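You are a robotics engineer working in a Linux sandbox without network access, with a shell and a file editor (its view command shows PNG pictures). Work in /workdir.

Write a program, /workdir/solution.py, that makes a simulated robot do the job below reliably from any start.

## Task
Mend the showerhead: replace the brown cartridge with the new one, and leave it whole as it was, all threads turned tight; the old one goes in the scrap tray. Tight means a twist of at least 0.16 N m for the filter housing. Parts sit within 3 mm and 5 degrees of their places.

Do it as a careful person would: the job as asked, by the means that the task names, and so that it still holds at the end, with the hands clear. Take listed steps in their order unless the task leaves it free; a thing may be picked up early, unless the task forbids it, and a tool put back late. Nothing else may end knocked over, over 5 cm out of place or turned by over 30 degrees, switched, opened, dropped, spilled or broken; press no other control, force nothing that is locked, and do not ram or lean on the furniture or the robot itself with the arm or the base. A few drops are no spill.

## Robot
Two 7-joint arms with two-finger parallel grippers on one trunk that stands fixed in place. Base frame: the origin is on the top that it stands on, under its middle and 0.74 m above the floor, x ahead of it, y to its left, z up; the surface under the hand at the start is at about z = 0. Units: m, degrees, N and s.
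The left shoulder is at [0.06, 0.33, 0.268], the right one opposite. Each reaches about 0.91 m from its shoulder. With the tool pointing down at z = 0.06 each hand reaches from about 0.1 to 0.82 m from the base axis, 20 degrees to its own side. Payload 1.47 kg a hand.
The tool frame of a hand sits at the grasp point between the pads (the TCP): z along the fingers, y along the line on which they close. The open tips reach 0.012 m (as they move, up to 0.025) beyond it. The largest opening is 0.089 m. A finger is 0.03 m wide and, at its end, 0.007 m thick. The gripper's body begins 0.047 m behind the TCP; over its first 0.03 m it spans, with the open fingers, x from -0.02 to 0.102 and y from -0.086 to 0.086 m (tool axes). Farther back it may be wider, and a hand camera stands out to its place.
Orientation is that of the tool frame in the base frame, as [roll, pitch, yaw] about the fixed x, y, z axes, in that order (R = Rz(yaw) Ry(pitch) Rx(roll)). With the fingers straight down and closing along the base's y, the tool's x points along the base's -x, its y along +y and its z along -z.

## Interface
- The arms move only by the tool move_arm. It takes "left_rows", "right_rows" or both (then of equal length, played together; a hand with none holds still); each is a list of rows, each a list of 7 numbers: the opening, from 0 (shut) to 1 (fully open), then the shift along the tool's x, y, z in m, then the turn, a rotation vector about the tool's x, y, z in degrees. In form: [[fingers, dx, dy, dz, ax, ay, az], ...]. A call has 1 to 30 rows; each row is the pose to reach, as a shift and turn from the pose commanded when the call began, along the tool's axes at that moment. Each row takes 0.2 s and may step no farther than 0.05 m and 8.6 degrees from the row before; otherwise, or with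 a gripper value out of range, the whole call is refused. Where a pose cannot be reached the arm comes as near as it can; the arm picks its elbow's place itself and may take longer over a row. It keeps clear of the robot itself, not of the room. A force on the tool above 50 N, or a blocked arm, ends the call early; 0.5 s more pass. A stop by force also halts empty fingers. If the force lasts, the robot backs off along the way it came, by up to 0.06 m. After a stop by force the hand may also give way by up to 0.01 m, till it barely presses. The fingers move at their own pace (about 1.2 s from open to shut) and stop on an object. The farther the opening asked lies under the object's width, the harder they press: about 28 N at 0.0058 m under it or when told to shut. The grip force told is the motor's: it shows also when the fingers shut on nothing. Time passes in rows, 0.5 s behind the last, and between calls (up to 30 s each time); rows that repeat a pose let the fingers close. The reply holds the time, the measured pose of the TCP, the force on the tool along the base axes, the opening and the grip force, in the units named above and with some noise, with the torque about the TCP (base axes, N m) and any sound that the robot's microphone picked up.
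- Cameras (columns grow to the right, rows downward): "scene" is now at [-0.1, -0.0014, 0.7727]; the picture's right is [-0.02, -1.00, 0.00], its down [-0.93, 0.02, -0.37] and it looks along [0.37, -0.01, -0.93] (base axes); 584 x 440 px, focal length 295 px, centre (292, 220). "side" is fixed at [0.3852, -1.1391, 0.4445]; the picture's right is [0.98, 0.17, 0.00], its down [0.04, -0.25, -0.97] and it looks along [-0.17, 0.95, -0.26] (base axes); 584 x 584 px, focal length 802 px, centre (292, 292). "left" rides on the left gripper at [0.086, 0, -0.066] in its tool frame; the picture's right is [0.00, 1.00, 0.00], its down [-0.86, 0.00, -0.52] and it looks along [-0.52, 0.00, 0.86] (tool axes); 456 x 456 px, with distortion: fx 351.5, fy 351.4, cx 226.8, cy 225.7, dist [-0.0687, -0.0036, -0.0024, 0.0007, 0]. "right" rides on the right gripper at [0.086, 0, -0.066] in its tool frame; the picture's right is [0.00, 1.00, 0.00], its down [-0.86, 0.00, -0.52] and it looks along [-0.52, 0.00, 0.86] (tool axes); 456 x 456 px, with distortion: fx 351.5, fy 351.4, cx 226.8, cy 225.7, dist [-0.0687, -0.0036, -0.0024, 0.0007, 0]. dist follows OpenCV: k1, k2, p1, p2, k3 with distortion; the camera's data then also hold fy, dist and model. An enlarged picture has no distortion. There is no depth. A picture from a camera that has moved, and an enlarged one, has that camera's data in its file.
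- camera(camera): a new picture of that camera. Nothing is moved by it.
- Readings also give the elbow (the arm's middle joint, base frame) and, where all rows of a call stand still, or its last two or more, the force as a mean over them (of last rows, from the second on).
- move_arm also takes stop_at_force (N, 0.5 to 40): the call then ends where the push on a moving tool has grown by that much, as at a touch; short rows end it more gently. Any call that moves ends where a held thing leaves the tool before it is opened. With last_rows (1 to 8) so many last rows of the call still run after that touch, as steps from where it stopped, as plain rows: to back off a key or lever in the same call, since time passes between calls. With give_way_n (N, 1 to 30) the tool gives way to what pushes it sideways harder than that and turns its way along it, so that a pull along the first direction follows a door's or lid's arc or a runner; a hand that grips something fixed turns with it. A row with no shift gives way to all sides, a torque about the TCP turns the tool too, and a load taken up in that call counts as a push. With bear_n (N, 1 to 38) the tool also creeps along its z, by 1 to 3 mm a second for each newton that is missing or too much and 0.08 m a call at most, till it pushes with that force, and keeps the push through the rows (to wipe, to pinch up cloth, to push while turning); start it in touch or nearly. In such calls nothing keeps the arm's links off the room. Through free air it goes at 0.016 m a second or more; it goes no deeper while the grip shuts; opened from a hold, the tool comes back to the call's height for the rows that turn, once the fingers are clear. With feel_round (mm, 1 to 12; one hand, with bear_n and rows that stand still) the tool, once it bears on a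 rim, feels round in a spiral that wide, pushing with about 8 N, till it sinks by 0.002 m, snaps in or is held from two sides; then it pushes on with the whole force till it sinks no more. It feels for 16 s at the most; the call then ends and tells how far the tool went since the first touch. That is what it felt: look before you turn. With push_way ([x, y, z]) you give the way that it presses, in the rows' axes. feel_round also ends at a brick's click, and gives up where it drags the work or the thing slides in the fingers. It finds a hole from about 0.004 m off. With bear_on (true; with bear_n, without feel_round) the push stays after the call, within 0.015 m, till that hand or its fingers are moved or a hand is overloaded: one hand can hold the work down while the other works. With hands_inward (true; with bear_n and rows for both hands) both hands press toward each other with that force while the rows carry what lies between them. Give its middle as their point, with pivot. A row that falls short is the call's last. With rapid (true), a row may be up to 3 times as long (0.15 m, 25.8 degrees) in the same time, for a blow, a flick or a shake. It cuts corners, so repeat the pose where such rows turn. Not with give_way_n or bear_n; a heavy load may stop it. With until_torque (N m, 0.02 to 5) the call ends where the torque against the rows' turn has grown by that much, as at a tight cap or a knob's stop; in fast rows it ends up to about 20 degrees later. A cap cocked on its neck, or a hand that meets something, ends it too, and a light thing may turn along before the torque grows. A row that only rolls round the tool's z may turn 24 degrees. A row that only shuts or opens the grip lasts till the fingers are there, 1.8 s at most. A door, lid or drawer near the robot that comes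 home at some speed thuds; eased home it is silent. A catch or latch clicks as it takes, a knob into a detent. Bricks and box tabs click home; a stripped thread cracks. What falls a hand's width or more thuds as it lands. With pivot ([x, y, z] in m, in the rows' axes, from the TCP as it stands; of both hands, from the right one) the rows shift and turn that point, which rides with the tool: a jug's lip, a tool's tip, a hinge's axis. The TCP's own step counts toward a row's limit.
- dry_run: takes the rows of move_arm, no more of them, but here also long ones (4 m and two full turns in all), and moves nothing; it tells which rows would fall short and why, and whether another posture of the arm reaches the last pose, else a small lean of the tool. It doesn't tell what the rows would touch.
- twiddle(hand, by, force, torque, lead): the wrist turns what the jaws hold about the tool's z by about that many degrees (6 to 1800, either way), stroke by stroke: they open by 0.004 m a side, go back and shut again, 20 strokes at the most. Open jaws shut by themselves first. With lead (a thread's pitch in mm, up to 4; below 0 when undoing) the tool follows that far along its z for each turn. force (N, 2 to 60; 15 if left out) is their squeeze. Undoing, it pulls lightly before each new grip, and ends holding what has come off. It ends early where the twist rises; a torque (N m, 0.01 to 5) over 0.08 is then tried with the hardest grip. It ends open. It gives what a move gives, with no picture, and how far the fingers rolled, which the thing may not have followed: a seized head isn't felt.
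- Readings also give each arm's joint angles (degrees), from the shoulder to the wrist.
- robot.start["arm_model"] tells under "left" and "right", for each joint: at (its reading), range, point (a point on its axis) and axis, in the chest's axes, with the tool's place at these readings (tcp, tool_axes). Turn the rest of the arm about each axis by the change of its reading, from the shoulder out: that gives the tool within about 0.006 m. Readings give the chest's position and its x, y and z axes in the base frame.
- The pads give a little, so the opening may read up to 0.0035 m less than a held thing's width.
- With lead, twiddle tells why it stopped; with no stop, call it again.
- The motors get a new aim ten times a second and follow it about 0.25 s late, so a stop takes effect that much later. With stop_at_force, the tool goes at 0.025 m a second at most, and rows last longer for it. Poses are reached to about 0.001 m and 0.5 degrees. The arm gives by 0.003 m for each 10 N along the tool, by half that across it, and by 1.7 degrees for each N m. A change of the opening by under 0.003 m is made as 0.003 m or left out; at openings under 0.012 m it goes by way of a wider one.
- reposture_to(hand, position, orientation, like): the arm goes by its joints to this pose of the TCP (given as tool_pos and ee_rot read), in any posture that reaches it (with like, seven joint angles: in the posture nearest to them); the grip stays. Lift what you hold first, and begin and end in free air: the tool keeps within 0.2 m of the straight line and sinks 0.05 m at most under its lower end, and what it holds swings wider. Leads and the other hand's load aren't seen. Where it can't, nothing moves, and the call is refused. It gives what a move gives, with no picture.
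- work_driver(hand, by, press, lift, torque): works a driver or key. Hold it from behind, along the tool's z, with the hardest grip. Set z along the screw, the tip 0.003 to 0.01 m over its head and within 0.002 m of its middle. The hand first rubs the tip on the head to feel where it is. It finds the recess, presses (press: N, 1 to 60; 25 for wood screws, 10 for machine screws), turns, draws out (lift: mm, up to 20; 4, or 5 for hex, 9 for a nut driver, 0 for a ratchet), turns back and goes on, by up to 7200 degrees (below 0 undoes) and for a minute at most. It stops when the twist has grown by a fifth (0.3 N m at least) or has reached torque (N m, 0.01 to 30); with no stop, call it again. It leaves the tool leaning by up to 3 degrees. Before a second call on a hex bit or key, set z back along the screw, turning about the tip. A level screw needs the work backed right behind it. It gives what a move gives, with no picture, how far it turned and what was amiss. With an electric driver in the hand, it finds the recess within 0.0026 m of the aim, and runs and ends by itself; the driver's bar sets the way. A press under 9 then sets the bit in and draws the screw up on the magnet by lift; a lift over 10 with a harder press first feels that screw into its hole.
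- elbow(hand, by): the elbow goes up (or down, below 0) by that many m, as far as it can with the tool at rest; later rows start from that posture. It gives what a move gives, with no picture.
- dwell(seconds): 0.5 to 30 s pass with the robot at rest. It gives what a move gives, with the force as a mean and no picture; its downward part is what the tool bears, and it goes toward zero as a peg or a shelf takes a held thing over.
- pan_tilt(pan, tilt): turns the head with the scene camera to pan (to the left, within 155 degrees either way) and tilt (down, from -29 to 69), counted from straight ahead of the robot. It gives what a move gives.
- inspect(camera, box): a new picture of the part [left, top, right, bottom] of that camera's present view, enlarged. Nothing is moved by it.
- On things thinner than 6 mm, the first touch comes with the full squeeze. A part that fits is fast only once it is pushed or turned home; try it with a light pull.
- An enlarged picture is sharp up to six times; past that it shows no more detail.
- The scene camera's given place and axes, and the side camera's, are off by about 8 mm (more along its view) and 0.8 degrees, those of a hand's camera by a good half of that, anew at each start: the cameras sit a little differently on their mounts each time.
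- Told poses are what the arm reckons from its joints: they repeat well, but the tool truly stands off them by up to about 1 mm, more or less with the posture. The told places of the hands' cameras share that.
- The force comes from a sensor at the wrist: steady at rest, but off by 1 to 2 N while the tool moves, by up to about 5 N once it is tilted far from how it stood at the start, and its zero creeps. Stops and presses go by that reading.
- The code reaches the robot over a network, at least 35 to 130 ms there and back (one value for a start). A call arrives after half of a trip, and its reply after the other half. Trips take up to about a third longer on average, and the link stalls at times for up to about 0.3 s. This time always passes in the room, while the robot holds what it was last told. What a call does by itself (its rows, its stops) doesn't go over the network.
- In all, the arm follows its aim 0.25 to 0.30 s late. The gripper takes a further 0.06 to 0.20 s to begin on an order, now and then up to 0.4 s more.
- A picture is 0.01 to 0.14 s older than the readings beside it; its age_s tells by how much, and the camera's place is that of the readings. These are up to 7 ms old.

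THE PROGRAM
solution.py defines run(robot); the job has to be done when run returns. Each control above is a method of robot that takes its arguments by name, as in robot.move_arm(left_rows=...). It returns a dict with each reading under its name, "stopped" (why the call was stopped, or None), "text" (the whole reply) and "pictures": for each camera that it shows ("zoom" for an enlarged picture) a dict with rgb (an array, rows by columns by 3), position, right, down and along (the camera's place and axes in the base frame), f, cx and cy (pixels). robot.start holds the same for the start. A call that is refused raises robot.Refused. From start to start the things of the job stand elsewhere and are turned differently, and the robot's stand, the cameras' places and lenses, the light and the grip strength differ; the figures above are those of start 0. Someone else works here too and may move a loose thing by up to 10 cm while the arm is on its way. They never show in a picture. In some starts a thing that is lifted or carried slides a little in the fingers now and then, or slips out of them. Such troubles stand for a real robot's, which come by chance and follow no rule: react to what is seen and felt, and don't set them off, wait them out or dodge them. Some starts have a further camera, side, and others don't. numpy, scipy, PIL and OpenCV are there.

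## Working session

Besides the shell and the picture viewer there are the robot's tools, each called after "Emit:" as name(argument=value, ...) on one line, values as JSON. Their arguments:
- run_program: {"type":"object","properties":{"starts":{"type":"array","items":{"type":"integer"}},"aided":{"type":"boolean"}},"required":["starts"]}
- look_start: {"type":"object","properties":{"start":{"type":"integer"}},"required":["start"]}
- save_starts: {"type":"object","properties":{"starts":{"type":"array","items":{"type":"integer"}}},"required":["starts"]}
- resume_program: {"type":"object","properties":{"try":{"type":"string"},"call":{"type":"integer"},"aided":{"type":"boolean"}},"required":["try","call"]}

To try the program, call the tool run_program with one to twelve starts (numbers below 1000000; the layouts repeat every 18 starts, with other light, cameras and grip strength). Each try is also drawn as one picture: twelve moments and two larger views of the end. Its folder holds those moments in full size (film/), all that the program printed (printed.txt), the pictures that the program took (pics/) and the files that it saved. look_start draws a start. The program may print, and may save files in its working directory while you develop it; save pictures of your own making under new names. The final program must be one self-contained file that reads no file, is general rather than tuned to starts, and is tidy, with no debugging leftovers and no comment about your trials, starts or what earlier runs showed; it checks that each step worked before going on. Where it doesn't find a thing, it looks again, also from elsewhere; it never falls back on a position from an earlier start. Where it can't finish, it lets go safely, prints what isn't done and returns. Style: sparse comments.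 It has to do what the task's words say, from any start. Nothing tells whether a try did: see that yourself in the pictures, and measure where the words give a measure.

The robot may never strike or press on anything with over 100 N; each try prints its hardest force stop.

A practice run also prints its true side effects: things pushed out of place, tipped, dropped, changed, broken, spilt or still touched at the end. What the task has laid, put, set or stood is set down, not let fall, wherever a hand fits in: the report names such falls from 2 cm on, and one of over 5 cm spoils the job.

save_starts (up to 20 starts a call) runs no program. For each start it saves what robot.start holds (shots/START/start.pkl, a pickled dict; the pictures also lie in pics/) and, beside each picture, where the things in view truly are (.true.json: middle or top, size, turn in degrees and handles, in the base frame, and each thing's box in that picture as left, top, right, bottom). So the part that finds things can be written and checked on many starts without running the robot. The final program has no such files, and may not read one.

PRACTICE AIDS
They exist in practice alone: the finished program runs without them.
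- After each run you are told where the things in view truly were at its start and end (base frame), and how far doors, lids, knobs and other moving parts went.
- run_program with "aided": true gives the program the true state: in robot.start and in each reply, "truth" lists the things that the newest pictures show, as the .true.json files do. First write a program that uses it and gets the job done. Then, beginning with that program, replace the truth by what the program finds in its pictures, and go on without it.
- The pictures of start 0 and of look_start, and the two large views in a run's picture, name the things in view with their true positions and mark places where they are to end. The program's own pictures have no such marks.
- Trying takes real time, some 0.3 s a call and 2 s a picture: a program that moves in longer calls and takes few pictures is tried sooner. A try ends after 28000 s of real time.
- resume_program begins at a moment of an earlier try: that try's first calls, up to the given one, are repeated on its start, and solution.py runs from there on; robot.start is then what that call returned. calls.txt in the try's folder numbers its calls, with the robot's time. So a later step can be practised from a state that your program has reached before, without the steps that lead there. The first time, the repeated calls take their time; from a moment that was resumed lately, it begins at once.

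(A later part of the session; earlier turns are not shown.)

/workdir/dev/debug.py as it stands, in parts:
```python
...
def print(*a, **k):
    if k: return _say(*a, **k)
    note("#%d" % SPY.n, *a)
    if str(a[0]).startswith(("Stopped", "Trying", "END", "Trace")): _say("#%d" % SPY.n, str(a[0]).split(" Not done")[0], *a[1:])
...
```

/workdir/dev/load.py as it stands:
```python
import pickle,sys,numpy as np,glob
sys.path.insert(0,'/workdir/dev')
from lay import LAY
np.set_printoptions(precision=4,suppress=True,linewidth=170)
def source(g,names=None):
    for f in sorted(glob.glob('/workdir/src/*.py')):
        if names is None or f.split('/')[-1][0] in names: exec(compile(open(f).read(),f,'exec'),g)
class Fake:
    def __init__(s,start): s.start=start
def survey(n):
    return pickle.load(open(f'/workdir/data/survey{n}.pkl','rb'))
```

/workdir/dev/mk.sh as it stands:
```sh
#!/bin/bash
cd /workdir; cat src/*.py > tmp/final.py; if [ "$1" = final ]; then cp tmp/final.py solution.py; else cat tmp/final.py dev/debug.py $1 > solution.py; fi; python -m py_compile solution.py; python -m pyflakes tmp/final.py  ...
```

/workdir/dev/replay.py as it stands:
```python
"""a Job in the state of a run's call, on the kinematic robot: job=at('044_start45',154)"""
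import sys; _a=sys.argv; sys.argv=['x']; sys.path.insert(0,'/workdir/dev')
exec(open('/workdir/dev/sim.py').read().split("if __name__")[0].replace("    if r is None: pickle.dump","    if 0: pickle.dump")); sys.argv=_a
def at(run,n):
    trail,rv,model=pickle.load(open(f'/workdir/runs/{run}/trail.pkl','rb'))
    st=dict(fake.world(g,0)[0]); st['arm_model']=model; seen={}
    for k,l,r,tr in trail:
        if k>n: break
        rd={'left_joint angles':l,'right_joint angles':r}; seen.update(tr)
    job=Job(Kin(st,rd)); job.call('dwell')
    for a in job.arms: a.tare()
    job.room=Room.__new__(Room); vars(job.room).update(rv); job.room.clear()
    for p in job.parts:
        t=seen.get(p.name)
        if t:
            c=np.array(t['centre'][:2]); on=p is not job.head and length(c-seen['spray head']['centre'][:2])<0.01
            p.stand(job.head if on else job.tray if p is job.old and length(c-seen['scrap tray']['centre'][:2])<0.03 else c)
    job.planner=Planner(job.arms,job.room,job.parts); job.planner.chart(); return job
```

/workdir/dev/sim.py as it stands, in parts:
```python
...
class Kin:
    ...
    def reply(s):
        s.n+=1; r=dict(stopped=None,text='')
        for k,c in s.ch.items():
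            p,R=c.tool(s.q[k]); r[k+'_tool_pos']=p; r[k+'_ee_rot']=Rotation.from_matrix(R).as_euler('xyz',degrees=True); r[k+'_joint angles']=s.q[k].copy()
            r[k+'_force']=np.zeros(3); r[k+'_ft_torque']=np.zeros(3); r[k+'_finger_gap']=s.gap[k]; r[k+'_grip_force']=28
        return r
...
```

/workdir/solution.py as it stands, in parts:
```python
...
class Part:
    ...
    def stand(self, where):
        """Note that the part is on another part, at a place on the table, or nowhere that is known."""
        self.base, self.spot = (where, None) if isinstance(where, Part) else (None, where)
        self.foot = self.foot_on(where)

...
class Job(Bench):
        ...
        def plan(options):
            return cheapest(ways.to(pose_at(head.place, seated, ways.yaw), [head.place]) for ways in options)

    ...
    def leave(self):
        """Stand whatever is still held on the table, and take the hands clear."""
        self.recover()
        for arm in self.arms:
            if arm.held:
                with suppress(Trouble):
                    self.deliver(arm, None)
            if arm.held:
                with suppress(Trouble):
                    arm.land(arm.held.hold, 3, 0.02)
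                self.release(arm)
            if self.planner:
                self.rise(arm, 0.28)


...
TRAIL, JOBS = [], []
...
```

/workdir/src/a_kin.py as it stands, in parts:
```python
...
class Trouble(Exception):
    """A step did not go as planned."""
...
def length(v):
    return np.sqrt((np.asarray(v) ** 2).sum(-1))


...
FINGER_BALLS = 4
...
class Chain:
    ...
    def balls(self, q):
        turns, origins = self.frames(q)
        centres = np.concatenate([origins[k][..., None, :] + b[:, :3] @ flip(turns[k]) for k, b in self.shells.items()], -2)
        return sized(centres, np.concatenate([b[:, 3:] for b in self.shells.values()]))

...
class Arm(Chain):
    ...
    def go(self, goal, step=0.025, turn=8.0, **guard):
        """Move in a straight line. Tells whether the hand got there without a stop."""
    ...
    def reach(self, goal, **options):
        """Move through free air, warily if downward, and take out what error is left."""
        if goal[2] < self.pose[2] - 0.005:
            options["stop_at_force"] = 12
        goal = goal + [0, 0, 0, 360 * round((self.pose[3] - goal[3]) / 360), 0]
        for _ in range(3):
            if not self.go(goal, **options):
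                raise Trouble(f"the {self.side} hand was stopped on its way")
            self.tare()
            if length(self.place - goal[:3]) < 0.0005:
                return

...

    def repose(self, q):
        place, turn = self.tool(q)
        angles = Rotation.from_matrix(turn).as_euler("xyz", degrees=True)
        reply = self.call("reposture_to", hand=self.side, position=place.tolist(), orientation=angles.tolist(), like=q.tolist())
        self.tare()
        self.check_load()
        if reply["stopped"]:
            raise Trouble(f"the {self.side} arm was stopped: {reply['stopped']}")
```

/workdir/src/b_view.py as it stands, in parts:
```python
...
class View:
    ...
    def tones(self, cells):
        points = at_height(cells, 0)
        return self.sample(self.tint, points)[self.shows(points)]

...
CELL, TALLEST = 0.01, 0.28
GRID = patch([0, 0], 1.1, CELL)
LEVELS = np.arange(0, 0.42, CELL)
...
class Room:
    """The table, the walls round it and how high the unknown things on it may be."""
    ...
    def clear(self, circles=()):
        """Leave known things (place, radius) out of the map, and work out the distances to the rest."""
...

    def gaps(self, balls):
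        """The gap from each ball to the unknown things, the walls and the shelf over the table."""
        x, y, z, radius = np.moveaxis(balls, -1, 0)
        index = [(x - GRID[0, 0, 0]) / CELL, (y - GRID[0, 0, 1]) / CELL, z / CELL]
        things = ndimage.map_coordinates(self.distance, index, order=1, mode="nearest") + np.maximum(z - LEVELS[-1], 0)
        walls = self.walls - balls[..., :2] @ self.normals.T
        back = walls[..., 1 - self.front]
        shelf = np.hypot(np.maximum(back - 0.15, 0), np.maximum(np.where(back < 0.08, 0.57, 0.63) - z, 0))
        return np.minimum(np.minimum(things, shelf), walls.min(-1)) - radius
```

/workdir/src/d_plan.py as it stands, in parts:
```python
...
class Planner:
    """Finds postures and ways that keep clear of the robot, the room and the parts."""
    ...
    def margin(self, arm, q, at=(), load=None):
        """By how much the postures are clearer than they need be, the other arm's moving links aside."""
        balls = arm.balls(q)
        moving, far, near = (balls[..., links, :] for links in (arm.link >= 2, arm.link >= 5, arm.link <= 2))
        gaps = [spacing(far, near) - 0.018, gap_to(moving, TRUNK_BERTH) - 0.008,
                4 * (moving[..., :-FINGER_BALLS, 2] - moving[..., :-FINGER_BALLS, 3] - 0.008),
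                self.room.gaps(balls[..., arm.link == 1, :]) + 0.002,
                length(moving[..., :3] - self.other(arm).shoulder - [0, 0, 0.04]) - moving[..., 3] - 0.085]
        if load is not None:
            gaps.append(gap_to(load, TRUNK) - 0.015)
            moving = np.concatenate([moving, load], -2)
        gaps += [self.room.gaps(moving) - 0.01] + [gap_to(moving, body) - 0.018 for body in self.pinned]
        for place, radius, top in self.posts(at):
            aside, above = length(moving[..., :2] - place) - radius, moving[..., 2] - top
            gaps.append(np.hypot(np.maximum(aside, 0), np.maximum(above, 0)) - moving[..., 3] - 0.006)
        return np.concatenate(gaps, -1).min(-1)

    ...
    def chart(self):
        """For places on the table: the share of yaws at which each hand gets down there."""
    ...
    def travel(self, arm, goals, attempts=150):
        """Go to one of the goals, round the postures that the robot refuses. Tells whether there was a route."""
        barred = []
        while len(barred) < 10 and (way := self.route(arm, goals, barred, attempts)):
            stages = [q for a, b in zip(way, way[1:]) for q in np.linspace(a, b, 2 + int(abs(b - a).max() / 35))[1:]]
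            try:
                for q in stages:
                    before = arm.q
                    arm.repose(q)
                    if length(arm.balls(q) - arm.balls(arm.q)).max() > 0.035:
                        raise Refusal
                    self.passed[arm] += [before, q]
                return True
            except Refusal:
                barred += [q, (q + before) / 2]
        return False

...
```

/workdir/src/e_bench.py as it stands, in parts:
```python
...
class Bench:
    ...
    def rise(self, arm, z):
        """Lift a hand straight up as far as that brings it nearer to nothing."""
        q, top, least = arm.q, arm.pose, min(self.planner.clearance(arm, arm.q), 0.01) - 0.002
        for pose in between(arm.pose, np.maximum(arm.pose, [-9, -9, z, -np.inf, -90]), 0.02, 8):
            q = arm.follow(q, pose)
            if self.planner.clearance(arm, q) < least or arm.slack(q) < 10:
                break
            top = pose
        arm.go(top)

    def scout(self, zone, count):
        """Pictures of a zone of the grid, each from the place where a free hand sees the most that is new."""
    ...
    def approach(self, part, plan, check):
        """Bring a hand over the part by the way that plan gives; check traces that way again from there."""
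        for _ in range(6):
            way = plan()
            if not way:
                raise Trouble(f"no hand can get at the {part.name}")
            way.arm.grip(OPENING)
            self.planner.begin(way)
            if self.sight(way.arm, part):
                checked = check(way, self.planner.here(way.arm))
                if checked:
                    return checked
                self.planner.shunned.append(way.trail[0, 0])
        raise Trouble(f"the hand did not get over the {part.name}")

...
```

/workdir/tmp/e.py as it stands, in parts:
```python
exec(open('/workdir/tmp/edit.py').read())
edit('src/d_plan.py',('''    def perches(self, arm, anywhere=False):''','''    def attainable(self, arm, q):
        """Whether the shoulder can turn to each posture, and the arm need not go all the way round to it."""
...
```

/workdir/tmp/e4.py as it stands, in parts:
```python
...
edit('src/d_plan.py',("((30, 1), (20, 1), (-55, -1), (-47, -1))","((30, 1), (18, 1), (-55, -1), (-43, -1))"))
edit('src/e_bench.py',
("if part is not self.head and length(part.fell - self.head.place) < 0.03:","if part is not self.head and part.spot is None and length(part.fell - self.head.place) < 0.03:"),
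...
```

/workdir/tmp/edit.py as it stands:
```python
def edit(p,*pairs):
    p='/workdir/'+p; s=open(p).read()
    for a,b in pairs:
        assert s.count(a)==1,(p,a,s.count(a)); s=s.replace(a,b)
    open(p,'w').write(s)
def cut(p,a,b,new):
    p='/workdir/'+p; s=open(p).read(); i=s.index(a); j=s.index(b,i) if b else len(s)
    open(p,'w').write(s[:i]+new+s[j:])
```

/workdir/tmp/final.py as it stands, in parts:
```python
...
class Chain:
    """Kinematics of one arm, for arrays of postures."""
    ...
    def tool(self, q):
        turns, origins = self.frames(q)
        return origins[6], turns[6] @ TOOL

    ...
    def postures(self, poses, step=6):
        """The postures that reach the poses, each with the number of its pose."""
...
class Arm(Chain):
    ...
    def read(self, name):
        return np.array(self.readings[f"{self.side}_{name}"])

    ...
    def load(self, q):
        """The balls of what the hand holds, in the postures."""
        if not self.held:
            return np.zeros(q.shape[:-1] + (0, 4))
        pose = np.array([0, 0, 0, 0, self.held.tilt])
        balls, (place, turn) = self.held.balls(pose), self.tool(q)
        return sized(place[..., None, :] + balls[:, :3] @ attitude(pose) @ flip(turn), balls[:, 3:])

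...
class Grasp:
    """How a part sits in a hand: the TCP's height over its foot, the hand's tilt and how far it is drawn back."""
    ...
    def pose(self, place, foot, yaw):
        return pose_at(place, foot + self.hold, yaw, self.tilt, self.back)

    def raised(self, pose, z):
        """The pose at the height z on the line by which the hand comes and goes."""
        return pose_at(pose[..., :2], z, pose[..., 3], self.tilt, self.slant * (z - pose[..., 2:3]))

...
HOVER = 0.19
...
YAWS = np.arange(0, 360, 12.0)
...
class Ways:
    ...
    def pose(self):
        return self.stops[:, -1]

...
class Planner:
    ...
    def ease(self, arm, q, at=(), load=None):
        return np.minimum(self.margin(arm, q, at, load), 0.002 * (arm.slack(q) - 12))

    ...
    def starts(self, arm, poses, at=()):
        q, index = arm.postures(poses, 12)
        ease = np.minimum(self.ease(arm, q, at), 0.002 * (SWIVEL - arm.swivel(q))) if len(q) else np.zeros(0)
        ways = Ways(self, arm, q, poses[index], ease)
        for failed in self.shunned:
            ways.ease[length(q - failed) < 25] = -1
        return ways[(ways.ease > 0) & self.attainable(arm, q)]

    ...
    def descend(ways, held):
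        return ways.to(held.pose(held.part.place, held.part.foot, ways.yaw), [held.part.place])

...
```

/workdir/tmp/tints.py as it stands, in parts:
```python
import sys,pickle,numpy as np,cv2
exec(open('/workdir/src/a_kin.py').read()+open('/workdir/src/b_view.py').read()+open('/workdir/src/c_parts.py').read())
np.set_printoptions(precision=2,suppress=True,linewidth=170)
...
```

View /workdir/tmp/v2.png

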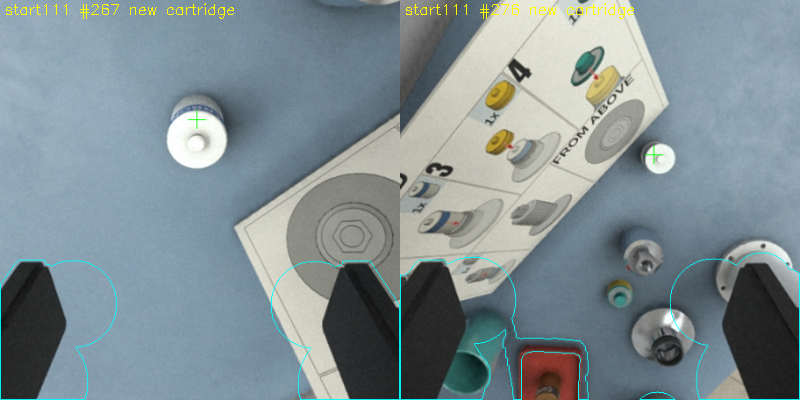

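View /workdir/tmp/v.png

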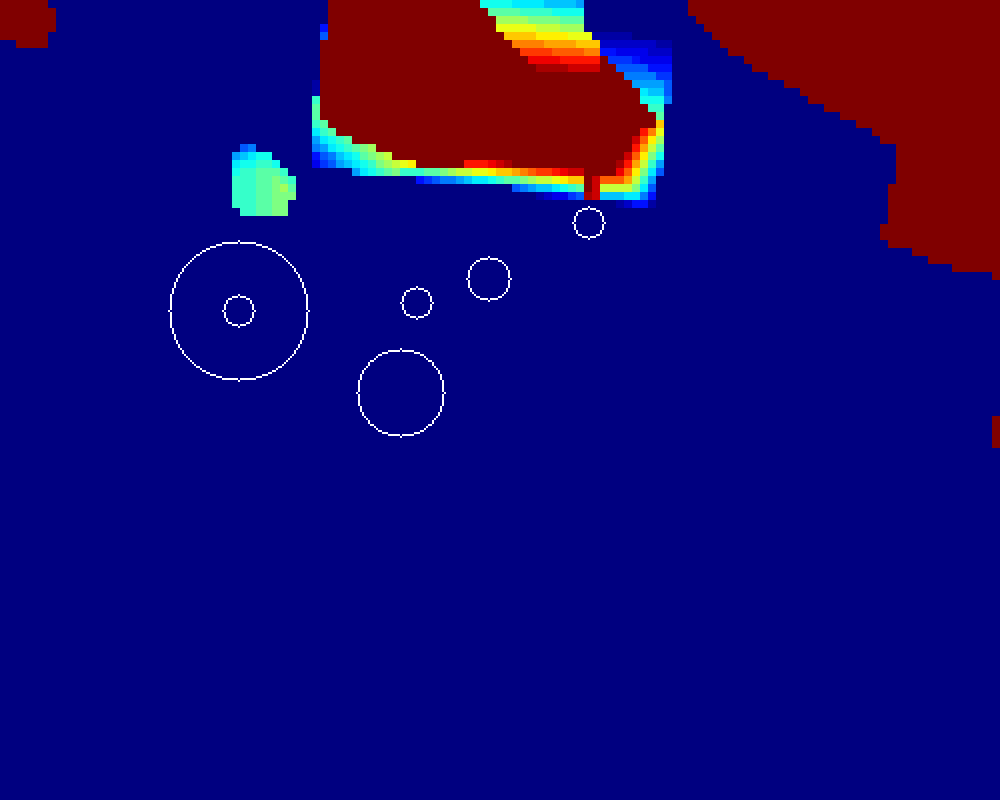

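```bash
cd /workdir/dev && cat > /workdir/tmp/r1.py <<'E'
exec(open('/workdir/dev/replay.py').read())
job=at('045_start111',280)
P=job.planner; part=job.new
print([ (p.name,p.place) for p in job.parts], [a.q for a in job.arms])
for tilt,slant in ((0, 0), (15, 0.27), (30, 0.5), (10, 0), (20, 0.15), (-15, -0.1),(-30,-0.5),(-45,-.7),(45,.7)):
    held=Grasp(part,part.hold+0.0001*abs(tilt),tilt,slant=slant)
    above=held.raised(held.pose(part.place,part.foot,YAWS+tilt/2),HOVER)
    low=held.pose(part.place,part.foot,YAWS+tilt/2)
    for arm in job.arms:
        q,i=arm.postures(low,12)
        e=P.ease(arm,q,[part.place]) if len(q) else np.zeros(0)
        q2,i2=arm.postures(above,12)
        e2=P.ease(arm,q2) if len(q2) else np.zeros(0)
        s=P.starts(arm,above); d=P.descend(s,held)
        print(tilt,arm.side,'low',len(q),(e>0).sum(),e.max(initial=-1).round(3),np.unique(low[i[e>0],3]),'above',(e2>0).sum(),e2.max(initial=-1).round(3),'starts',len(s),'desc',len(d), d.ease.max(initial=0))
E
python /workdir/tmp/r1.py; python - <<'E'
import json,glob
f=glob.glob('/workdir/shots/3/pics/*scene*.true.json')
print(f)
for t in (json.load(open(f[0])) if f else []): 
    print(t if not isinstance(t,str) else (t,json.load(open(f[0]))[t]))
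E
```

```text
[('spray head', array([ 0.109, -0.15 ])), ('filter housing', array([ 0.251, -0.26 ])), ('vitamin cartridge', array([ 0.221, -0.17 ])), ('brown cartridge', array([0.211, 0.051])), ('new cartridge', array([ 0.321, -0.386])), ('scrap tray', array([0.211, 0.051]))] [array([ 11.9, -20.5,  45.4, 135.9,  13.5,  74.7, -12.1]), array([ 130.8,   49.2, -145.1,  123.8,   16.7,   84.6,   32.9])]
0 left low 0 0 -1.0 [] above 0 -1.0 starts 0 desc 0 0.0
0 right low 972 0 -0.02 [] above 0 -0.013 starts 0 desc 0 0.0
15 left low 45 0 -0.013 [] above 16 0.028 starts 12 desc 0 0.0
15 right low 900 0 -0.013 [] above 278 0.03 starts 196 desc 0 0.0
30 left low 99 0 -0.002 [] above 19 0.044 starts 15 desc 0 0.0
30 right low 811 12 0.002 [171. 183.] above 241 0.039 starts 144 desc 0 0.0
10 left low 9 0 -0.022 [] above 0 -1.0 starts 0 desc 0 0.0
10 right low 911 0 -0.017 [] above 0 -0.003 starts 0 desc 0 0.0
20 left low 62 0 -0.007 [] above 23 0.021 starts 14 desc 0 0.0
20 right low 895 0 -0.007 [] above 248 0.023 starts 179 desc 0 0.0
-15 left low 72 0 -0.022 [] above 17 0.006 starts 7 desc 0 0.0
-15 right low 843 0 -0.022 [] above 114 0.006 starts 85 desc 0 0.0
-30 left low 116 0 -0.017 [] above 32 0.045 starts 28 desc 0 0.0
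-30 right low 758 0 -0.017 [] above 232 0.037 starts 154 desc 0 0.0
-45 left low 229 0 -0.015 [] above 77 0.04 starts 61 desc 0 0.0
-45 right low 681 0 -0.005 [] above 201 0.047 starts 116 desc 0 0.0
45 left low 212 0 -0.017 [] above 59 0.046 starts 50 desc 0 0.0
45 right low 684 0 -0.003 [] above 229 0.05 starts 122 desc 0 0.0
['/workdir/shots/3/pics/000_scene.true.json']
('time_s', 0.0)
('things', [{'name': 'spray head', 'centre': [0.109, -0.151, 0.028], 'size': [0.11, 0.11, 0.056], 'yaw': -122.0, 'tilt': 0, 'foot_top_z': [0.0, 0.056], 'box': [288, 233, 326, 269]}, {'name': 'new cartridge', 'centre': [0.254, -0.403, 0.027], 'size': [0.042, 0.042, 0.054], 'yaw': 122.0, 'tilt': 0, 'foot_top_z': [0.0, 0.054]}, {'name': 'filter housing', 'centre': [0.109, -0.151, 0.088], 'size': [0.058, 0.057, 0.087], 'yaw': -122.0, 'tilt': 0, 'foot_top_z': [0.044, 0.131], 'box': [297, 228, 320, 256]}, {'name': 'scrap tray', 'top': [0.211, 0.051, 0.004], 'size': [0.136, 0.096], 'yaw': -57.0}, {'name': 'pen pot', 'centre': [0.365, 0.03, 0.05], 'size': [0.08, 0.078, 0.1], 'yaw': -97.0, 'tilt': 0, 'foot_top_z': [0.0, 0.1], 'box': [201, 168, 235, 208]}, {'name': 'leaflet', 'centre': [0.469, -0.258, 0.133], 'size': [0.42, 0.193, 0.265], 'yaw': -96.0, 'tilt': 0, 'foot_top_z': [0.0, 0.265], 'box': [213, 52, 367, 182]}, {'name': 'scrap tray', 'centre': [0.211, 0.051, 0.011], 'size': [0.15, 0.11, 0.022], 'yaw': -57.0, 'tilt': 0, 'foot_top_z': [0.0, 0.022], 'box': [198, 212, 259, 272]}])
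```

```bash
cd /workdir && grep -n "vitamin\|strainer" runs/045_start120/log.txt | head -30 | cut -c1-220; ls dev; python - <<'E'
import pickle
tr=pickle.load(open('/workdir/runs/045_start120/trail.pkl','rb'))[0]
last=None
for k,l,r,t in tr:
    s=[(n,t[n]['centre'],t[n].get('tilt'),t[n]['size']) for n in ('vitamin cartridge','strainer') if n in t]
    if s and s!=last: print(k,s); last=s
E
```

```text
37:#204 transfer vitamin cartridge ('right', array([0.1 , 0.13]), 'tilt', 0, '', 'ease 0.039', array([120., 120., 120., 156., 192., 192., 192.]), array([0.19  , 0.0985, 0.1195, 0.1195, 0.1195, 0.0265, 0.19  ])) 5.1s
43:#231 transfer vitamin cartridge ('right', array([0.1 , 0.13]), 'tilt', 0, '', 'ease 0.025', array([-240., -240., -216., -192., -192., -192.]), array([0.0985, 0.1195, 0.1195, 0.1195, 0.0265, 0.19  ])) 0.1s
44:#248 land right vitamin cartridge z 0.0265 d 7.4 [ 0.3 -1.9  2.7]
45:#252 locate vitamin cartridge right [0.106  0.1269] err [-169.   267.9] z 0.256 180
81:#403 transfer vitamin cartridge ('right', 'spray head', 'tilt', 0, '', 'ease 0.031', array([132., 132., 132.,  90.,  48.,  48.,  48.]), array([0.19  , 0.0265, 0.1195, 0.1195, 0.1195, 0.0985, 0.19  ])) 0.8s
85:#414 locate vitamin cartridge right [0.1066 0.1281] err [-168.4  269.1] z 0.255 180
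86:#417 locate vitamin cartridge right None err None z 0.132 None
88:#421 locate vitamin cartridge right [0.1094 0.1307] err [-165.6  271.7] z 0.465 180
89:#421 Trying again: the vitamin cartridge has moved.
90:#425 transfer vitamin cartridge ('right', 'spray head', 'tilt', 0, '', 'ease 0.031', array([168., 168., 168., 120.,  72.,  72.,  72.]), array([0.19  , 0.0265, 0.1195, 0.1195, 0.1195, 0.0985, 0.19  ])) 0.8s
93:#432 locate vitamin cartridge right [0.1056 0.1273] err [-169.4  268.3] z 0.256 180
94:#436 locate vitamin cartridge right None err None z 0.133 None
96:#440 locate vitamin cartridge right [0.1094 0.1309] err [-165.6  271.9] z 0.465 180
97:#440 Trying again: the vitamin cartridge has moved.
98:#444 transfer vitamin cartridge ('right', 'spray head', 'tilt', 0, '', 'ease 0.031', array([168., 168., 168., 120.,  72.,  72.,  72.]), array([0.19  , 0.0265, 0.1195, 0.1195, 0.1195, 0.0985, 0.19  ])) 0.7s
101:#451 locate vitamin cartridge right [0.1058 0.1269] err [-169.2  267.9] z 0.254 180
102:#455 locate vitamin cartridge right [0.091  0.1299] err None z 0.133 None
103:#455 Trying again: the vitamin cartridge has moved.
104:#459 transfer vitamin cartridge ('right', 'spray head', 'tilt', 0, '', 'ease 0.036', array([192., 192., 192., 156., 120., 120., 120.]), array([0.19  , 0.0265, 0.1195, 0.1195, 0.1195, 0.0985, 0.19  ])) 0.6s
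107:#463 locate vitamin cartridge right [0.1056 0.1267] err None z 0.256 None
108:#466 locate vitamin cartridge right None err None z 0.131 None
110:#470 locate vitamin cartridge right [0.1094 0.1305] err [-165.6  271.5] z 0.466 180
111:#470 Trying again: the vitamin cartridge has moved.
112:#474 transfer vitamin cartridge ('right', 'spray head', 'tilt', 0, '', 'ease 0.031', array([168., 168., 168., 120.,  72.,  72.,  72.]), array([0.19  , 0.0265, 0.1195, 0.1195, 0.1195, 0.0985, 0.19  ])) 0.8s
115:#479 locate vitamin cartridge right [0.1058 0.1267] err [-169.2  267.7] z 0.255 180
116:#483 locate vitamin cartridge right None err None z 0.131 None
118:#487 locate vitamin cartridge right [0.1096 0.1307] err [-165.4  271.7] z 0.465 180
119:#487 Trying again: the vitamin cartridge has moved.
120:#491 transfer vitamin cartridge ('right', 'spray head', 'tilt', 0, '', 'ease 0.031', array([168., 168., 168., 120.,  72.,  72.,  72.]), array([0.19  , 0.0265, 0.1195, 0.1195, 0.1195, 0.0985, 0.19  ])) 0.8s
123:#498 locate vitamin cartridge right [0.1054 0.1269] err [-169.6  267.9] z 0.256 180
body.py
debug.py
drop.py
drop1.py
e1.py
e10.py
e11.py
e12.py
e13.py
e14.py
e15.py
e16.py
e2.py
e3.py
e4.py
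e5.py
e6.py
e7.py
e8.py
e9.py
elib.py
fake.py
fell.py
k2.py
kin.py
lay.py
lg.sh
load.py
looks.py
lying.py
mk.sh
relook.py
replay.py
sim.py
simall.sh
simlie.py
survey.py
topple.py
224 [('vitamin cartridge', [0.19, 0.011, 0.084], 0, [0.042, 0.042, 0.024]), ('strainer', [0.19, 0.011, 0.098], 0, [0.042, 0.042, 0.016])]
232 [('vitamin cartridge', [0.19, 0.011, 0.092], 0, [0.042, 0.042, 0.024]), ('strainer', [0.19, 0.011, 0.106], 0, [0.042, 0.042, 0.016])]
233 [('vitamin cartridge', [0.19, 0.012, 0.084], 0, [0.042, 0.042, 0.024]), ('strainer', [0.19, 0.012, 0.103], 1, [0.042, 0.042, 0.016])]
234 [('vitamin cartridge', [0.19, 0.012, 0.084], 0, [0.042, 0.042, 0.024]), ('strainer', [0.191, 0.01, 0.102], 1, [0.042, 0.042, 0.016])]
235 [('vitamin cartridge', [0.19, 0.012, 0.084], 0, [0.042, 0.042, 0.024]), ('strainer', [0.19, 0.011, 0.102], 1, [0.042, 0.042, 0.016])]
236 [('vitamin cartridge', [0.157, 0.066, 0.096], 39, [0.042, 0.042, 0.024]), ('strainer', [0.147, 0.074, 0.11], 33, [0.042, 0.042, 0.016])]
237 [('vitamin cartridge', [0.156, 0.066, 0.096], 39, [0.042, 0.042, 0.024]), ('strainer', [0.145, 0.074, 0.109], 46, [0.042, 0.042, 0.016])]
238 [('vitamin cartridge', [0.156, 0.066, 0.096], 40, [0.042, 0.042, 0.024]), ('strainer', [0.145, 0.074, 0.108], 47, [0.042, 0.042, 0.016])]
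239 [('vitamin cartridge', [0.281, -0.103, 0.023], 101, [0.042, 0.042, 0.024]), ('strainer', [0.1, 0.122, 0.095], 50, [0.042, 0.042, 0.016])]
240 [('vitamin cartridge', [0.276, -0.141, 0.012], 179, [0.042, 0.042, 0.024]), ('strainer', [0.099, 0.131, 0.106], 49, [0.042, 0.042, 0.016])]
241 [('vitamin cartridge', [0.275, -0.141, 0.012], 180, [0.042, 0.042, 0.024]), ('strainer', [0.1, 0.131, 0.105], 49, [0.042, 0.042, 0.016])]
242 [('vitamin cartridge', [0.275, -0.141, 0.012], 180, [0.042, 0.042, 0.024]), ('strainer', [0.1, 0.13, 0.106], 50, [0.042, 0.042, 0.016])]
243 [('vitamin cartridge', [0.275, -0.141, 0.012], 180, [0.042, 0.042, 0.024]), ('strainer', [0.1, 0.131, 0.106], 49, [0.042, 0.042, 0.016])]
244 [('vitamin cartridge', [0.275, -0.141, 0.012], 180, [0.042, 0.042, 0.024]), ('strainer', [0.1, 0.13, 0.027], 49, [0.042, 0.042, 0.016])]
245 [('vitamin cartridge', [0.275, -0.141, 0.012], 180, [0.042, 0.042, 0.024]), ('strainer', [0.1, 0.13, 0.021], 49, [0.042, 0.042, 0.016])]
250 [('vitamin cartridge', [0.275, -0.141, 0.012], 180, [0.042, 0.042, 0.024]), ('strainer', [0.108, 0.126, 0.008], 0, [0.042, 0.042, 0.016])]
344 [('strainer', [0.108, 0.126, 0.008], 0, [0.042, 0.042, 0.016])]
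364 [('vitamin cartridge', [0.275, -0.141, 0.012], 180, [0.042, 0.042, 0.024]), ('strainer', [0.108, 0.126, 0.008], 0, [0.042, 0.042, 0.016])]
417 [('strainer', [0.108, 0.126, 0.008], 0, [0.042, 0.042, 0.016])]
421 [('vitamin cartridge', [0.275, -0.141, 0.012], 180, [0.042, 0.042, 0.024]), ('strainer', [0.108, 0.126, 0.008], 0, [0.042, 0.042, 0.016])]
436 [('strainer', [0.108, 0.126, 0.008], 0, [0.042, 0.042, 0.016])]
440 [('vitamin cartridge', [0.275, -0.141, 0.012], 180, [0.042, 0.042, 0.024]), ('strainer', [0.108, 0.126, 0.008], 0, [0.042, 0.042, 0.016])]
455 [('strainer', [0.108, 0.126, 0.008], 0, [0.042, 0.042, 0.016])]
470 [('vitamin cartridge', [0.275, -0.141, 0.012], 180, [0.042, 0.042, 0.024]), ('strainer', [0.108, 0.126, 0.008], 0, [0.042, 0.042, 0.016])]
483 [('strainer', [0.108, 0.126, 0.008], 0, [0.042, 0.042, 0.016])]
487 [('vitamin cartridge', [0.275, -0.141, 0.012], 180, [0.042, 0.042, 0.024]), ('strainer', [0.108, 0.126, 0.008], 0, [0.042, 0.042, 0.016])]
500 [('strainer', [0.108, 0.126, 0.008], 0, [0.042, 0.042, 0.016])]
504 [('vitamin cartridge', [0.275, -0.141, 0.012], 180, [0.042, 0.042, 0.024]), ('strainer', [0.108, 0.126, 0.008], 0, [0.042, 0.042, 0.016])]
519 [('strainer', [0.108, 0.126, 0.008], 0, [0.042, 0.042, 0.016])]
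523 [('vitamin cartridge', [0.275, -0.141, 0.012], 180, [0.042, 0.042, 0.024]), ('strainer', [0.108, 0.126, 0.008], 0, [0.042, 0.042, 0.016])]
538 [('strainer', [0.108, 0.126, 0.008], 0, [0.042, 0.042, 0.016])]
542 [('vitamin cartridge', [0.275, -0.141, 0.012], 180, [0.042, 0.042, 0.024]), ('strainer', [0.108, 0.126, 0.008], 0, [0.042, 0.042, 0.016])]
```

```bash
cd /workdir && cat tmp/edit.py; sed -n 1,80p dev/sim.py; cat dev/fake.py | head -60; cat dev/simall.sh
```

```text
def edit(p,*pairs):
    p='/workdir/'+p; s=open(p).read()
    for a,b in pairs:
        assert s.count(a)==1,(p,a,s.count(a)); s=s.replace(a,b)
    open(p,'w').write(s)
def cut(p,a,b,new):
    p='/workdir/'+p; s=open(p).read(); i=s.index(a); j=s.index(b,i) if b else len(s)
    open(p,'w').write(s[:i]+new+s[j:])
"""offline kinematic run of the whole job: python dev/sim.py n [n...]"""
from load import *
import time, fake, traceback
g=globals(); source(g)
T0=time.process_time()
class Kin:
    class Refused(Exception): pass
    def __init__(s,st,rd):
        s.start=st; s.ch={k:Chain(k,st['arm_model'][k]['range']) for k in('left','right')}
        s.q={k:np.array(rd[k+'_joint angles'],float) for k in s.ch}; s.n=0; s.rng=np.random.default_rng(1); s.gap={k:0.089 for k in s.ch}
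    def reply(s):
        s.n+=1; r=dict(stopped=None,text='')
        for k,c in s.ch.items():
            p,R=c.tool(s.q[k]); r[k+'_tool_pos']=p; r[k+'_ee_rot']=Rotation.from_matrix(R).as_euler('xyz',degrees=True); r[k+'_joint angles']=s.q[k].copy()
            r[k+'_force']=np.zeros(3); r[k+'_ft_torque']=np.zeros(3); r[k+'_finger_gap']=s.gap[k]; r[k+'_grip_force']=28
        return r
    def move_arm(s,**k):
        for side,c in s.ch.items():
            rows=k.get(side+'_rows')
            if rows:
                p,R=c.tool(s.q[side])
                for row in rows:
                    R2=R@Rotation.from_rotvec(row[4:],degrees=True).as_matrix()
                    pose=np.array([*(p+R@row[1:4]),math.degrees(math.atan2(R2[0,1],-R2[1,1])),math.degrees(math.atan2(-R2[2,0],-R2[2,2]))])
                    for _ in range(2): s.q[side]=c.follow(s.q[side],pose)
                    if c.slack(s.q[side])<2: print('   !! joint limit',side,s.q[side].round())
        return s.reply()
    def reposture_to(s,hand,position,orientation,like):
        c=s.ch[hand]; q=np.array(like); p,R=c.tool(q)
        s.q[hand]=q; return s.reply()
    def dwell(s,**k): return s.reply()
def wrapm(cls,name,after):
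    f=getattr(cls,name)
    def h(self,*a,**k):
        t=time.process_time(); r=f(self,*a,**k); after(self,a,r,time.process_time()-t); return r
    setattr(cls,name,h)
V=len(sys.argv)>1 and sys.argv[-1]=='v'
def routed(s,a,r,t):
    if r is None or t>1.5: print('   route',a[0].side,None if r is None else len(r),'%.1fs'%t,a[0].q.round(),np.array(a[1])[:1].round(),len(a[1]))
    if r is None: pickle.dump((N,[x.q for x in s.arms],[(p.place,p.foot) for p in s.parts],a[0].side,a[1]),open('/workdir/tmp/fail_%d_%d.pkl'%(N,s.arms[0].robot.n),'wb'))
wrapm(Planner,'route',routed)
wrapm(Planner,'transfer',lambda s,a,r,t: (V or t>8 or not r or r.ease[0]<0.006) and print('  transfer',a[0].name,r and (r.arm.side,getattr(r.where,'name',r.where),'tilt',r.held.tilt,'swing'*bool(r.onward),'ease %.3f'%r.ease[0]),'%.1fs'%t))
def land(a,z,f,d=0): a.level(z); return z
Arm.land=land; Arm.bear=lambda *a:True
def grip(a,o):
    a.opening=o; a.robot.gap[a.side]=o if o>0.045 else 0.0575; a.call('dwell'); return a.robot.gap[a.side]
Arm.grip=grip; Arm.holds=True; Bench.look=lambda *a:None; Bench.find=lambda *a,**k:1; Vitamin.hub=lambda *a:1; Bench.sight=lambda *a,**k:True
_p=print
def print(*a,**k):
    if a and isinstance(a[0],str) and a[0] in('landed','break','fork','gap','pull','pulled','home','snug','tight'): return
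    _p(*a,flush=True,**k)
def job_for(n):
    global N; N=n
    st,rd,arms,room,Vs=fake.world(g,n)
    robot=Kin(st,st); job=Job(robot); job.call('dwell')
    for a in job.arms: a.tare()
    def survey(wanted):
        job.room=room
        for p in wanted: p.stand(np.array(LAY[n][p.name]))
        room.clear([(p.place,p.radius) for p in wanted])
        job.planner=Planner(job.arms,room,job.parts)
        for a in job.arms: job.rise(a,0.325)
        t=time.process_time(); job.planner.chart(); V and print('chart',len(job.planner.places),time.process_time()-t)
    job.survey=survey
    return job
if __name__=='__main__':
  for n in [int(x) for x in sys.argv[1:] if x!='v']:
    t=time.process_time(); job=job_for(n); print('== layout',n)
    job.screw_on=lambda: job.release(job.over_housing()[0])
    job.unscrew=lambda:(job.make_room(),print('  bench',job.home,job.bench),job.screw_on())
    try:
        for name,step in job.steps():
            if V: print(' ',name)
            step()
        print('   done %.0fs'%(time.process_time()-t))
    except Trouble as e: print('   FAILED',name,e)
from load import *
import time
def world(g,n):
    G=type('G',(),g); st,log=survey(n); rd=dict(st); robot=Fake(st)
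    arms=[g['Arm'](robot,rd,s) for s in('left','right')]; M={a.side:g['Mount'](a) for a in arms}
    View,GRID=g['View'],g['GRID']
    for s in M: M[s].correct(View(s,st['pictures'][s]))
    V=[]
    for c,p,r in log[:-1]:
        rd.update(r); v=View(c,p)
        if c in M: v=M[c].correct(v)
        v.hide(np.vstack([g['TRUNK']]+[a.body[a.link<6] if a.side==c else a.body for a in arms])); V.append(v)
    near=GRID[(abs(GRID[...,0]-0.1)<0.12)&(abs(GRID[...,1])<0.3)]
    tone=np.median(np.concatenate([v.tones(near) for v in V[:5]]),0)
    for v in V[:5]: v.mark_table(tone)
    room=g['Room'](V[:5])
    for v in V[5:]: v.mark_table(np.median(v.tones(GRID[room.space>0.02]),0)); room.carve(v)
    room.clear()
    for a in arms: a.tare()
    return st,rd,arms,room,V
def parts(g):
    Part,Head,Tray=g['Part'],g['Head'],g['Tray']
    head=Head("spray head",g['PALE'],0.055,(0.01,0.01),0.024,0.099,0.0575)
    housing=Part("housing",g['PALE'],0.029,(0.066,0.066),0.087,0.055,0.0575,0.044); housing.base=head
    old=Part("brown",g['BROWN'],0.021,(0.048,0.048),0.054,0.056,0.041,0.024); old.base=head
    new=Part("new cartridge",g['PALE'],0.021,(0,0.048),0.054,0.056,0.041,0.024)
    tray=Tray("scrap tray",g['RED'],0.09,(0,0),0.022)
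    return head,housing,old,new,tray
#!/bin/bash
cd /workdir/dev; export OMP_NUM_THREADS=1 OPENBLAS_NUM_THREADS=1; rm -f ../tmp/fail_*.pkl ../tmp/sim_*.txt
echo ${@:-0 1 2 3 4 5 6 7 8 9 10 11 12 13 14 15 16 17} | tr ' ' '\n' | xargs -P2 -I{} sh -c 'timeout 400 python sim.py {} > ../tmp/sim_{}.txt 2>&1'
for n in ${@:-0 1 2 3 4 5 6 7 8 9 10 11 12 13 14 15 16 17}; do sed 's/array//g; s/  */ /g' ../tmp/sim_$n.txt | cut -c1-190 | uniq | head -14; done
```

```bash
cd /workdir && python - <<'E'
exec(open('tmp/edit.py').read())
cut('src/b_view.py','    def gaps(self, balls):',None,'''    def headroom(self, balls):
        """The gap from each ball to the walls and to the shelf over the table."""
        walls = self.walls - balls[..., :2] @ self.normals.T
        back = walls[..., 1 - self.front]
        shelf = np.hypot(np.maximum(back - 0.15, 0), np.maximum(np.where(back < 0.08, 0.57, 0.63) - balls[..., 2], 0))
        return np.minimum(shelf, walls.min(-1)) - balls[..., 3]

    def gaps(self, balls):
        """The same, with the unknown things."""
        x, y, z, radius = np.moveaxis(balls, -1, 0)
        index = [(x - GRID[0, 0, 0]) / CELL, (y - GRID[0, 0, 1]) / CELL, z / CELL]
        things = ndimage.map_coordinates(self.distance, index, order=1, mode="nearest") + np.maximum(z - LEVELS[-1], 0)
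        return np.minimum(things - radius, self.headroom(balls))
''')
edit('src/d_plan.py',
('''                4 * (moving[..., :-FINGER_BALLS, 2] - moving[..., :-FINGER_BALLS, 3] - 0.008),
                self.room.gaps(balls[..., arm.link == 1, :]) + 0.002,
''','''                4 * (moving[..., :-FINGER_BALLS, 2] - moving[..., :-FINGER_BALLS, 3] - 0.008),
                10 * (self.room.headroom(moving) - 0.005), self.room.gaps(balls[..., arm.link == 1, :]) + 0.002,
'''),
('''                    arm.repose(q)
                    if length(''','''                    if not arm.repose(q):
                        arm.repose(before)
                        raise Refusal
                    if length('''))
edit('src/a_kin.py',
('''    def repose(self, q):
''','''    def repose(self, q):
        """Go to a posture by the joints. Tells whether the arm got there without a stop."""
'''),
('''        if reply["stopped"]:
            raise Trouble(f"the {self.side} arm was stopped: {reply['stopped']}")
''','''        return not reply["stopped"]
'''),
('''        """Move through free air, warily if downward, and take out what error is left."""
        if goal[2] < self.pose[2] - 0.005:
''','''        """Move through free air, warily if downward, and take out what error is left. After a stop, go back."""
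        start = self.pose
        if goal[2] < start[2] - 0.005:
'''),
('''            if not self.go(goal, **options):
                raise''','''            if not self.go(goal, **options):
                self.go(start, step=0.015)
                raise'''))
edit('src/e_bench.py',
('''        arm.go(top)
''','''        with suppress(Trouble):
            arm.reach(top)
'''),
('''            way = plan()
            if not way:
                raise Trouble(f"no hand''','''            way = plan()
            if not way:
                # Pictures from more sides take more of the doubt out of the map round the part.
                views = self.scout(self.room.top & (length(GRID - part.place) < 0.12), 8)
                way = next(filter(None, (plan() for _ in views)), None)
            if not way:
                raise Trouble(f"no hand'''))
E
cat > dev/resume.py <<'E'
"""python dev/resume.py RUN CALL STEP -> tmp/res.py, to be given to mk.sh"""
import sys,pickle,base64,zlib,numpy as np
run,n,step=sys.argv[1],int(sys.argv[2]),int(sys.argv[3])
trail,rv,model=pickle.load(open(f'/workdir/runs/{run}/trail.pkl','rb')); seen={}
for k,l,r,tr in trail:
    if k>n: break
    seen.update(tr)
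blob=base64.b64encode(zlib.compress(pickle.dumps((rv,model,seen)))).decode()
open('/workdir/tmp/res.py','w').write(f'''
import base64, zlib
RV, MODEL, SEEN = pickle.loads(zlib.decompress(base64.b64decode("{blob}")))
_init = Job.__init__
def init(job, robot):
    pics = {{c: robot.camera(camera=c)["pictures"][c] for c in ("left", "right")}}
    robot.start = dict(robot.rd, arm_model=MODEL, pictures=pics)
    _init(job, robot)
    job.room = Room.__new__(Room); vars(job.room).update(RV); job.room.clear(); job.tones["scene"] = np.zeros(3); job.top = 0.131
    for p in job.parts:
        t = SEEN.get(p.name)
        if t:
            c = np.array(t["centre"][:2]); on = p is not job.head and length(c - SEEN["spray head"]["centre"][:2]) < 0.01
            p.stand(job.head if on else job.tray if p is job.old and length(c - SEEN["scrap tray"]["centre"][:2]) < 0.03 else c)
    job.planner = Planner(job.arms, job.room, job.parts); job.planner.chart(); JOBS.append(job)
Job.__init__ = init
_steps = Job.steps
Job.steps = lambda job: _steps(job)[{step}:{sys.argv[4] if len(sys.argv)>4 else ''}]
''')
E
python dev/resume.py 045_start111 280 4 6 && dev/mk.sh tmp/res.py && grep -c RV solution.py
```

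```text
1806 tmp/final.py
2
```

Emit:
resume_program(try="045_start111", call=280, aided=true)

```text
start 111: the program ran to its end; ended at 613 s after 146 calls; force stops 0; side effects: none; picture: runs/046_start111/film.png
truly, at the start (base frame, m): spray head middle [0.109, -0.151, 0.028], turned -122.0 degrees; new cartridge middle [0.254, -0.403, 0.027], turned 122.0 degrees; filter housing middle [0.109, -0.151, 0.088], turned -122.0 degrees; scrap tray top [0.211, 0.051, 0.004], turned -57.0 degrees; pen pot middle [0.365, 0.03, 0.05], turned -97.0 degrees; leaflet middle [0.469, -0.258, 0.133], turned -96.0 degrees; scrap tray middle [0.211, 0.051, 0.011], turned -57.0 degrees
truly, at the end (base frame, m): spray head middle [0.109, -0.149, 0.028], turned -107.0 degrees; new cartridge middle [0.109, -0.15, 0.051], turned -91.0 degrees; vitamin cartridge middle [0.221, -0.17, 0.012], turned -119.0 degrees; strainer middle [0.221, -0.17, 0.026], turned -119.0 degrees; filter housing middle [0.251, -0.26, 0.044], turned 74.0 degrees; brown cartridge middle [0.211, 0.052, 0.031], turned -11.0 degrees; scrap tray top [0.211, 0.051, 0.004], turned -57.0 degrees; leaflet middle [0.469, -0.258, 0.133], turned -96.0 degrees; pen pot middle [0.365, 0.03, 0.05], turned -97.0 degrees; scrap tray middle [0.211, 0.051, 0.011], turned -57.0 degrees
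```

```bash
cd /workdir && grep -v "held" runs/046_start111/log.txt | cut -c1-200
```

```text
#2 transfer new cartridge None 0.0s
#2 route right 2 0.0s
#4 transfer new cartridge None 0.0s
#4 route right 2 0.0s
#6 transfer new cartridge ('right', array([ 0.25, -0.41]), 'tilt', 20, '', 'ease 0.003', array([178., 178., 178., 185., 192., 192., 192.]), array([0.19 , 0.044, 0.059, 0.059, 0.059, 0.044, 0.19 ])) 2.
#7 route right 3 0.1s
#15 begin right [   0.2981   -0.3851    0.1902 -182.035    20.5   ] dq 1.0 ease 0.003 None
#16 locate new cartridge right [ 0.321  -0.3868] err [ 0.  -0.8] z 0.217 0
#20 locate new cartridge right [ 0.3222 -0.3864] err [ 1.2 -0.4] z 0.111 0
#25 transfer new cartridge ('right', array([ 0.19, -0.44]), 'tilt', 20, '', 'ease 0.004', array([-182., -182., -163., -144., -144., -144.]), array([0.044, 0.059, 0.059, 0.059, 0.044, 0.19 ])) 8.7s
#58 land right new cartridge z 0.0440 d -1044.0 [-0.1 -0.4  1.5]
#59 transfer new cartridge ('right', array([ 0.19, -0.5 ]), 'tilt', 20, '', 'ease 0.006', array([-144., -144., -144., -144., -144., -144.]), array([0.0587, 0.059 , 0.059 , 0.059 , 0.044 , 0.19  ])) 2.
#70 land right new cartridge z 0.0440 d -0.4 [-0.7  0.6  2. ]
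#73 locate new cartridge right [ 0.1888 -0.5021] err [ 0.8 -1.1] z 0.218 0
#73 transfer new cartridge ('right', 'spray head', 'tilt', 0, 'swing', 'ease 0.020', array([228., 228., 228.]), array([0.19 , 0.042, 0.19 ])) 2.9s
#74 route right 2 0.0s
#76 begin right [   0.1891   -0.502     0.1902 -131.7      -0.    ] dq 1.0 ease 0.020 None
#77 locate new cartridge right [ 0.1886 -0.5021] err [ 0.6 -1.1] z 0.248 0
#79 locate new cartridge right [ 0.1886 -0.5017] err [ 0.6 -0.7] z 0.139 0
#84 transfer new cartridge ('right', 'spray head', 'tilt', 0, 'swing', 'ease 0.020', array([-132., -132.]), array([0.042, 0.19 ])) 0.4s
#88 route left 2 0.0s
#89 route right 2 0.0s
#96 begin right [  0.1091  -0.1498   0.1897 -24.4997   0.1   ] dq 3.0 ease 0.020 None
#97 locate spray head right [ 0.11   -0.1486] err [1.  1.4] z 0.248 0
#107 land right new cartridge z 0.0790 d 0.8 [-1.4 -4.3 17.8]
#112 route right 2 0.0s
#114 route left 4 0.3s
#120 begin left [  0.1093  -0.1486   0.19   -59.9002  -0.1   ] dq 2.0 ease 0.032 None
#121 locate spray head left [ 0.1098 -0.1488] err [0.8 0.2] z 0.263 0
#135 land left None z 0.1025 d -0.3 [-1.8  3.8 15.2]
peak MB 209 cpu 30
```

```bash
cd /workdir/dev && cat > ../tmp/r1.py <<'E'
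exec(open('/workdir/dev/replay.py').read())
tr,_,model=pickle.load(open('/workdir/runs/046_start111/trail.pkl','rb'))
c=Chain('right',model['right']['range'])
for k,l,r,t in tr:
    if 24<k<72: print(k,c.tool(np.array(r))[0].round(4),t.get('new cartridge',{}).get('centre'),t.get('new cartridge',{}).get('tilt'))
E
python ../tmp/r1.py
```

```text
25 [ 0.3222 -0.3865  0.0435] [0.321, -0.386, 0.027] 0
26 [ 0.3215 -0.3866  0.0517] [0.32, -0.386, 0.035] 0
27 [ 0.3199 -0.3867  0.0586] [0.318, -0.387, 0.042] 0
28 [ 0.3203 -0.3857  0.0592] [0.319, -0.386, 0.043] 0
29 [ 0.3203 -0.3867  0.0589] [0.319, -0.387, 0.042] 0
30 [ 0.2543 -0.4132  0.0585] [0.252, -0.413, 0.042] 0
31 [ 0.2558 -0.4127  0.0586] [0.254, -0.413, 0.042] 0
32 [ 0.2549 -0.4141  0.0594] [0.254, -0.414, 0.043] 0
33 [ 0.1896 -0.4391  0.0585] [0.188, -0.44, 0.042] 0
34 [ 0.1897 -0.4403  0.0594] [0.189, -0.441, 0.043] 0
35 [ 0.1902 -0.4401  0.0586] [0.189, -0.441, 0.042] 0
36 [ 0.1903 -0.4402  0.0587] [0.189, -0.441, 0.042] 0
37 [ 0.1899 -0.44    0.0573] [0.189, -0.441, 0.041] 0
38 [ 0.1897 -0.4392  0.0436] [0.188, -0.44, 0.027] 0
39 [ 0.1904 -0.4397  0.0437] [0.189, -0.44, 0.027] 0
40 [ 0.1897 -0.4396  0.0435] [0.189, -0.44, 0.027] 0
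41 [ 0.1894 -0.4397  0.0436] [0.188, -0.44, 0.027] 0
42 [ 0.1898 -0.4404  0.0438] [0.188, -0.441, 0.027] 0
43 [ 0.1894 -0.4397  0.0436] [0.188, -0.441, 0.027] 0
44 [ 0.1899 -0.4396  0.0436] [0.188, -0.441, 0.027] 0
45 [ 0.1898 -0.4404  0.0438] [0.188, -0.441, 0.027] 0
46 [ 0.1899 -0.4396  0.0436] [0.188, -0.441, 0.027] 0
47 [ 0.1899 -0.4396  0.0436] [0.188, -0.441, 0.027] 0
48 [ 0.1896 -0.439   0.0438] [0.188, -0.44, 0.027] 0
49 [ 0.1896 -0.439   0.0438] [0.188, -0.44, 0.027] 0
50 [ 0.1894 -0.4385  0.0435] [0.188, -0.44, 0.027] 0
51 [ 0.1894 -0.4385  0.0435] [0.188, -0.44, 0.027] 0
52 [ 0.1893 -0.4389  0.0435] [0.188, -0.44, 0.027] 0
53 [ 0.19   -0.439   0.0438] [0.188, -0.44, 0.027] 0
54 [ 0.1884 -0.4388  0.0435] [0.187, -0.44, 0.027] 0
55 [ 0.1891 -0.4391  0.0435] [0.188, -0.44, 0.027] 0
56 [ 0.1895 -0.4393  0.0436] [0.188, -0.44, 0.027] 0
57 [ 0.1895 -0.4393  0.0436] [0.188, -0.44, 0.027] 0
58 [ 0.189  -0.439   0.0437] [0.188, -0.44, 0.027] 0
59 [ 0.1892 -0.4393  0.0589] [0.188, -0.44, 0.042] 0
60 [ 0.189  -0.4396  0.0586] [0.188, -0.44, 0.042] 0
61 [ 0.1893 -0.4381  0.0595] [0.188, -0.439, 0.043] 0
62 [ 0.1885 -0.4397  0.0593] [0.187, -0.44, 0.043] 1
63 [ 0.1714 -0.47    0.0589] [0.17, -0.471, 0.042] 0
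64 [ 0.1901 -0.4988  0.0588] [0.189, -0.5, 0.042] 0
65 [ 0.189  -0.4996  0.0584] [0.188, -0.5, 0.042] 0
66 [ 0.1902 -0.5007  0.0595] [0.189, -0.501, 0.043] 0
67 [ 0.1906 -0.4997  0.0594] [0.189, -0.5, 0.043] 0
68 [ 0.1895 -0.5005  0.0597] [0.188, -0.501, 0.043] 1
69 [ 0.19   -0.4998  0.0586] [0.189, -0.5, 0.042] 1
70 [ 0.1896 -0.5011  0.0439] [0.188, -0.501, 0.027] 0
71 [ 0.1896 -0.5007  0.0436] [0.188, -0.501, 0.027] 0
```

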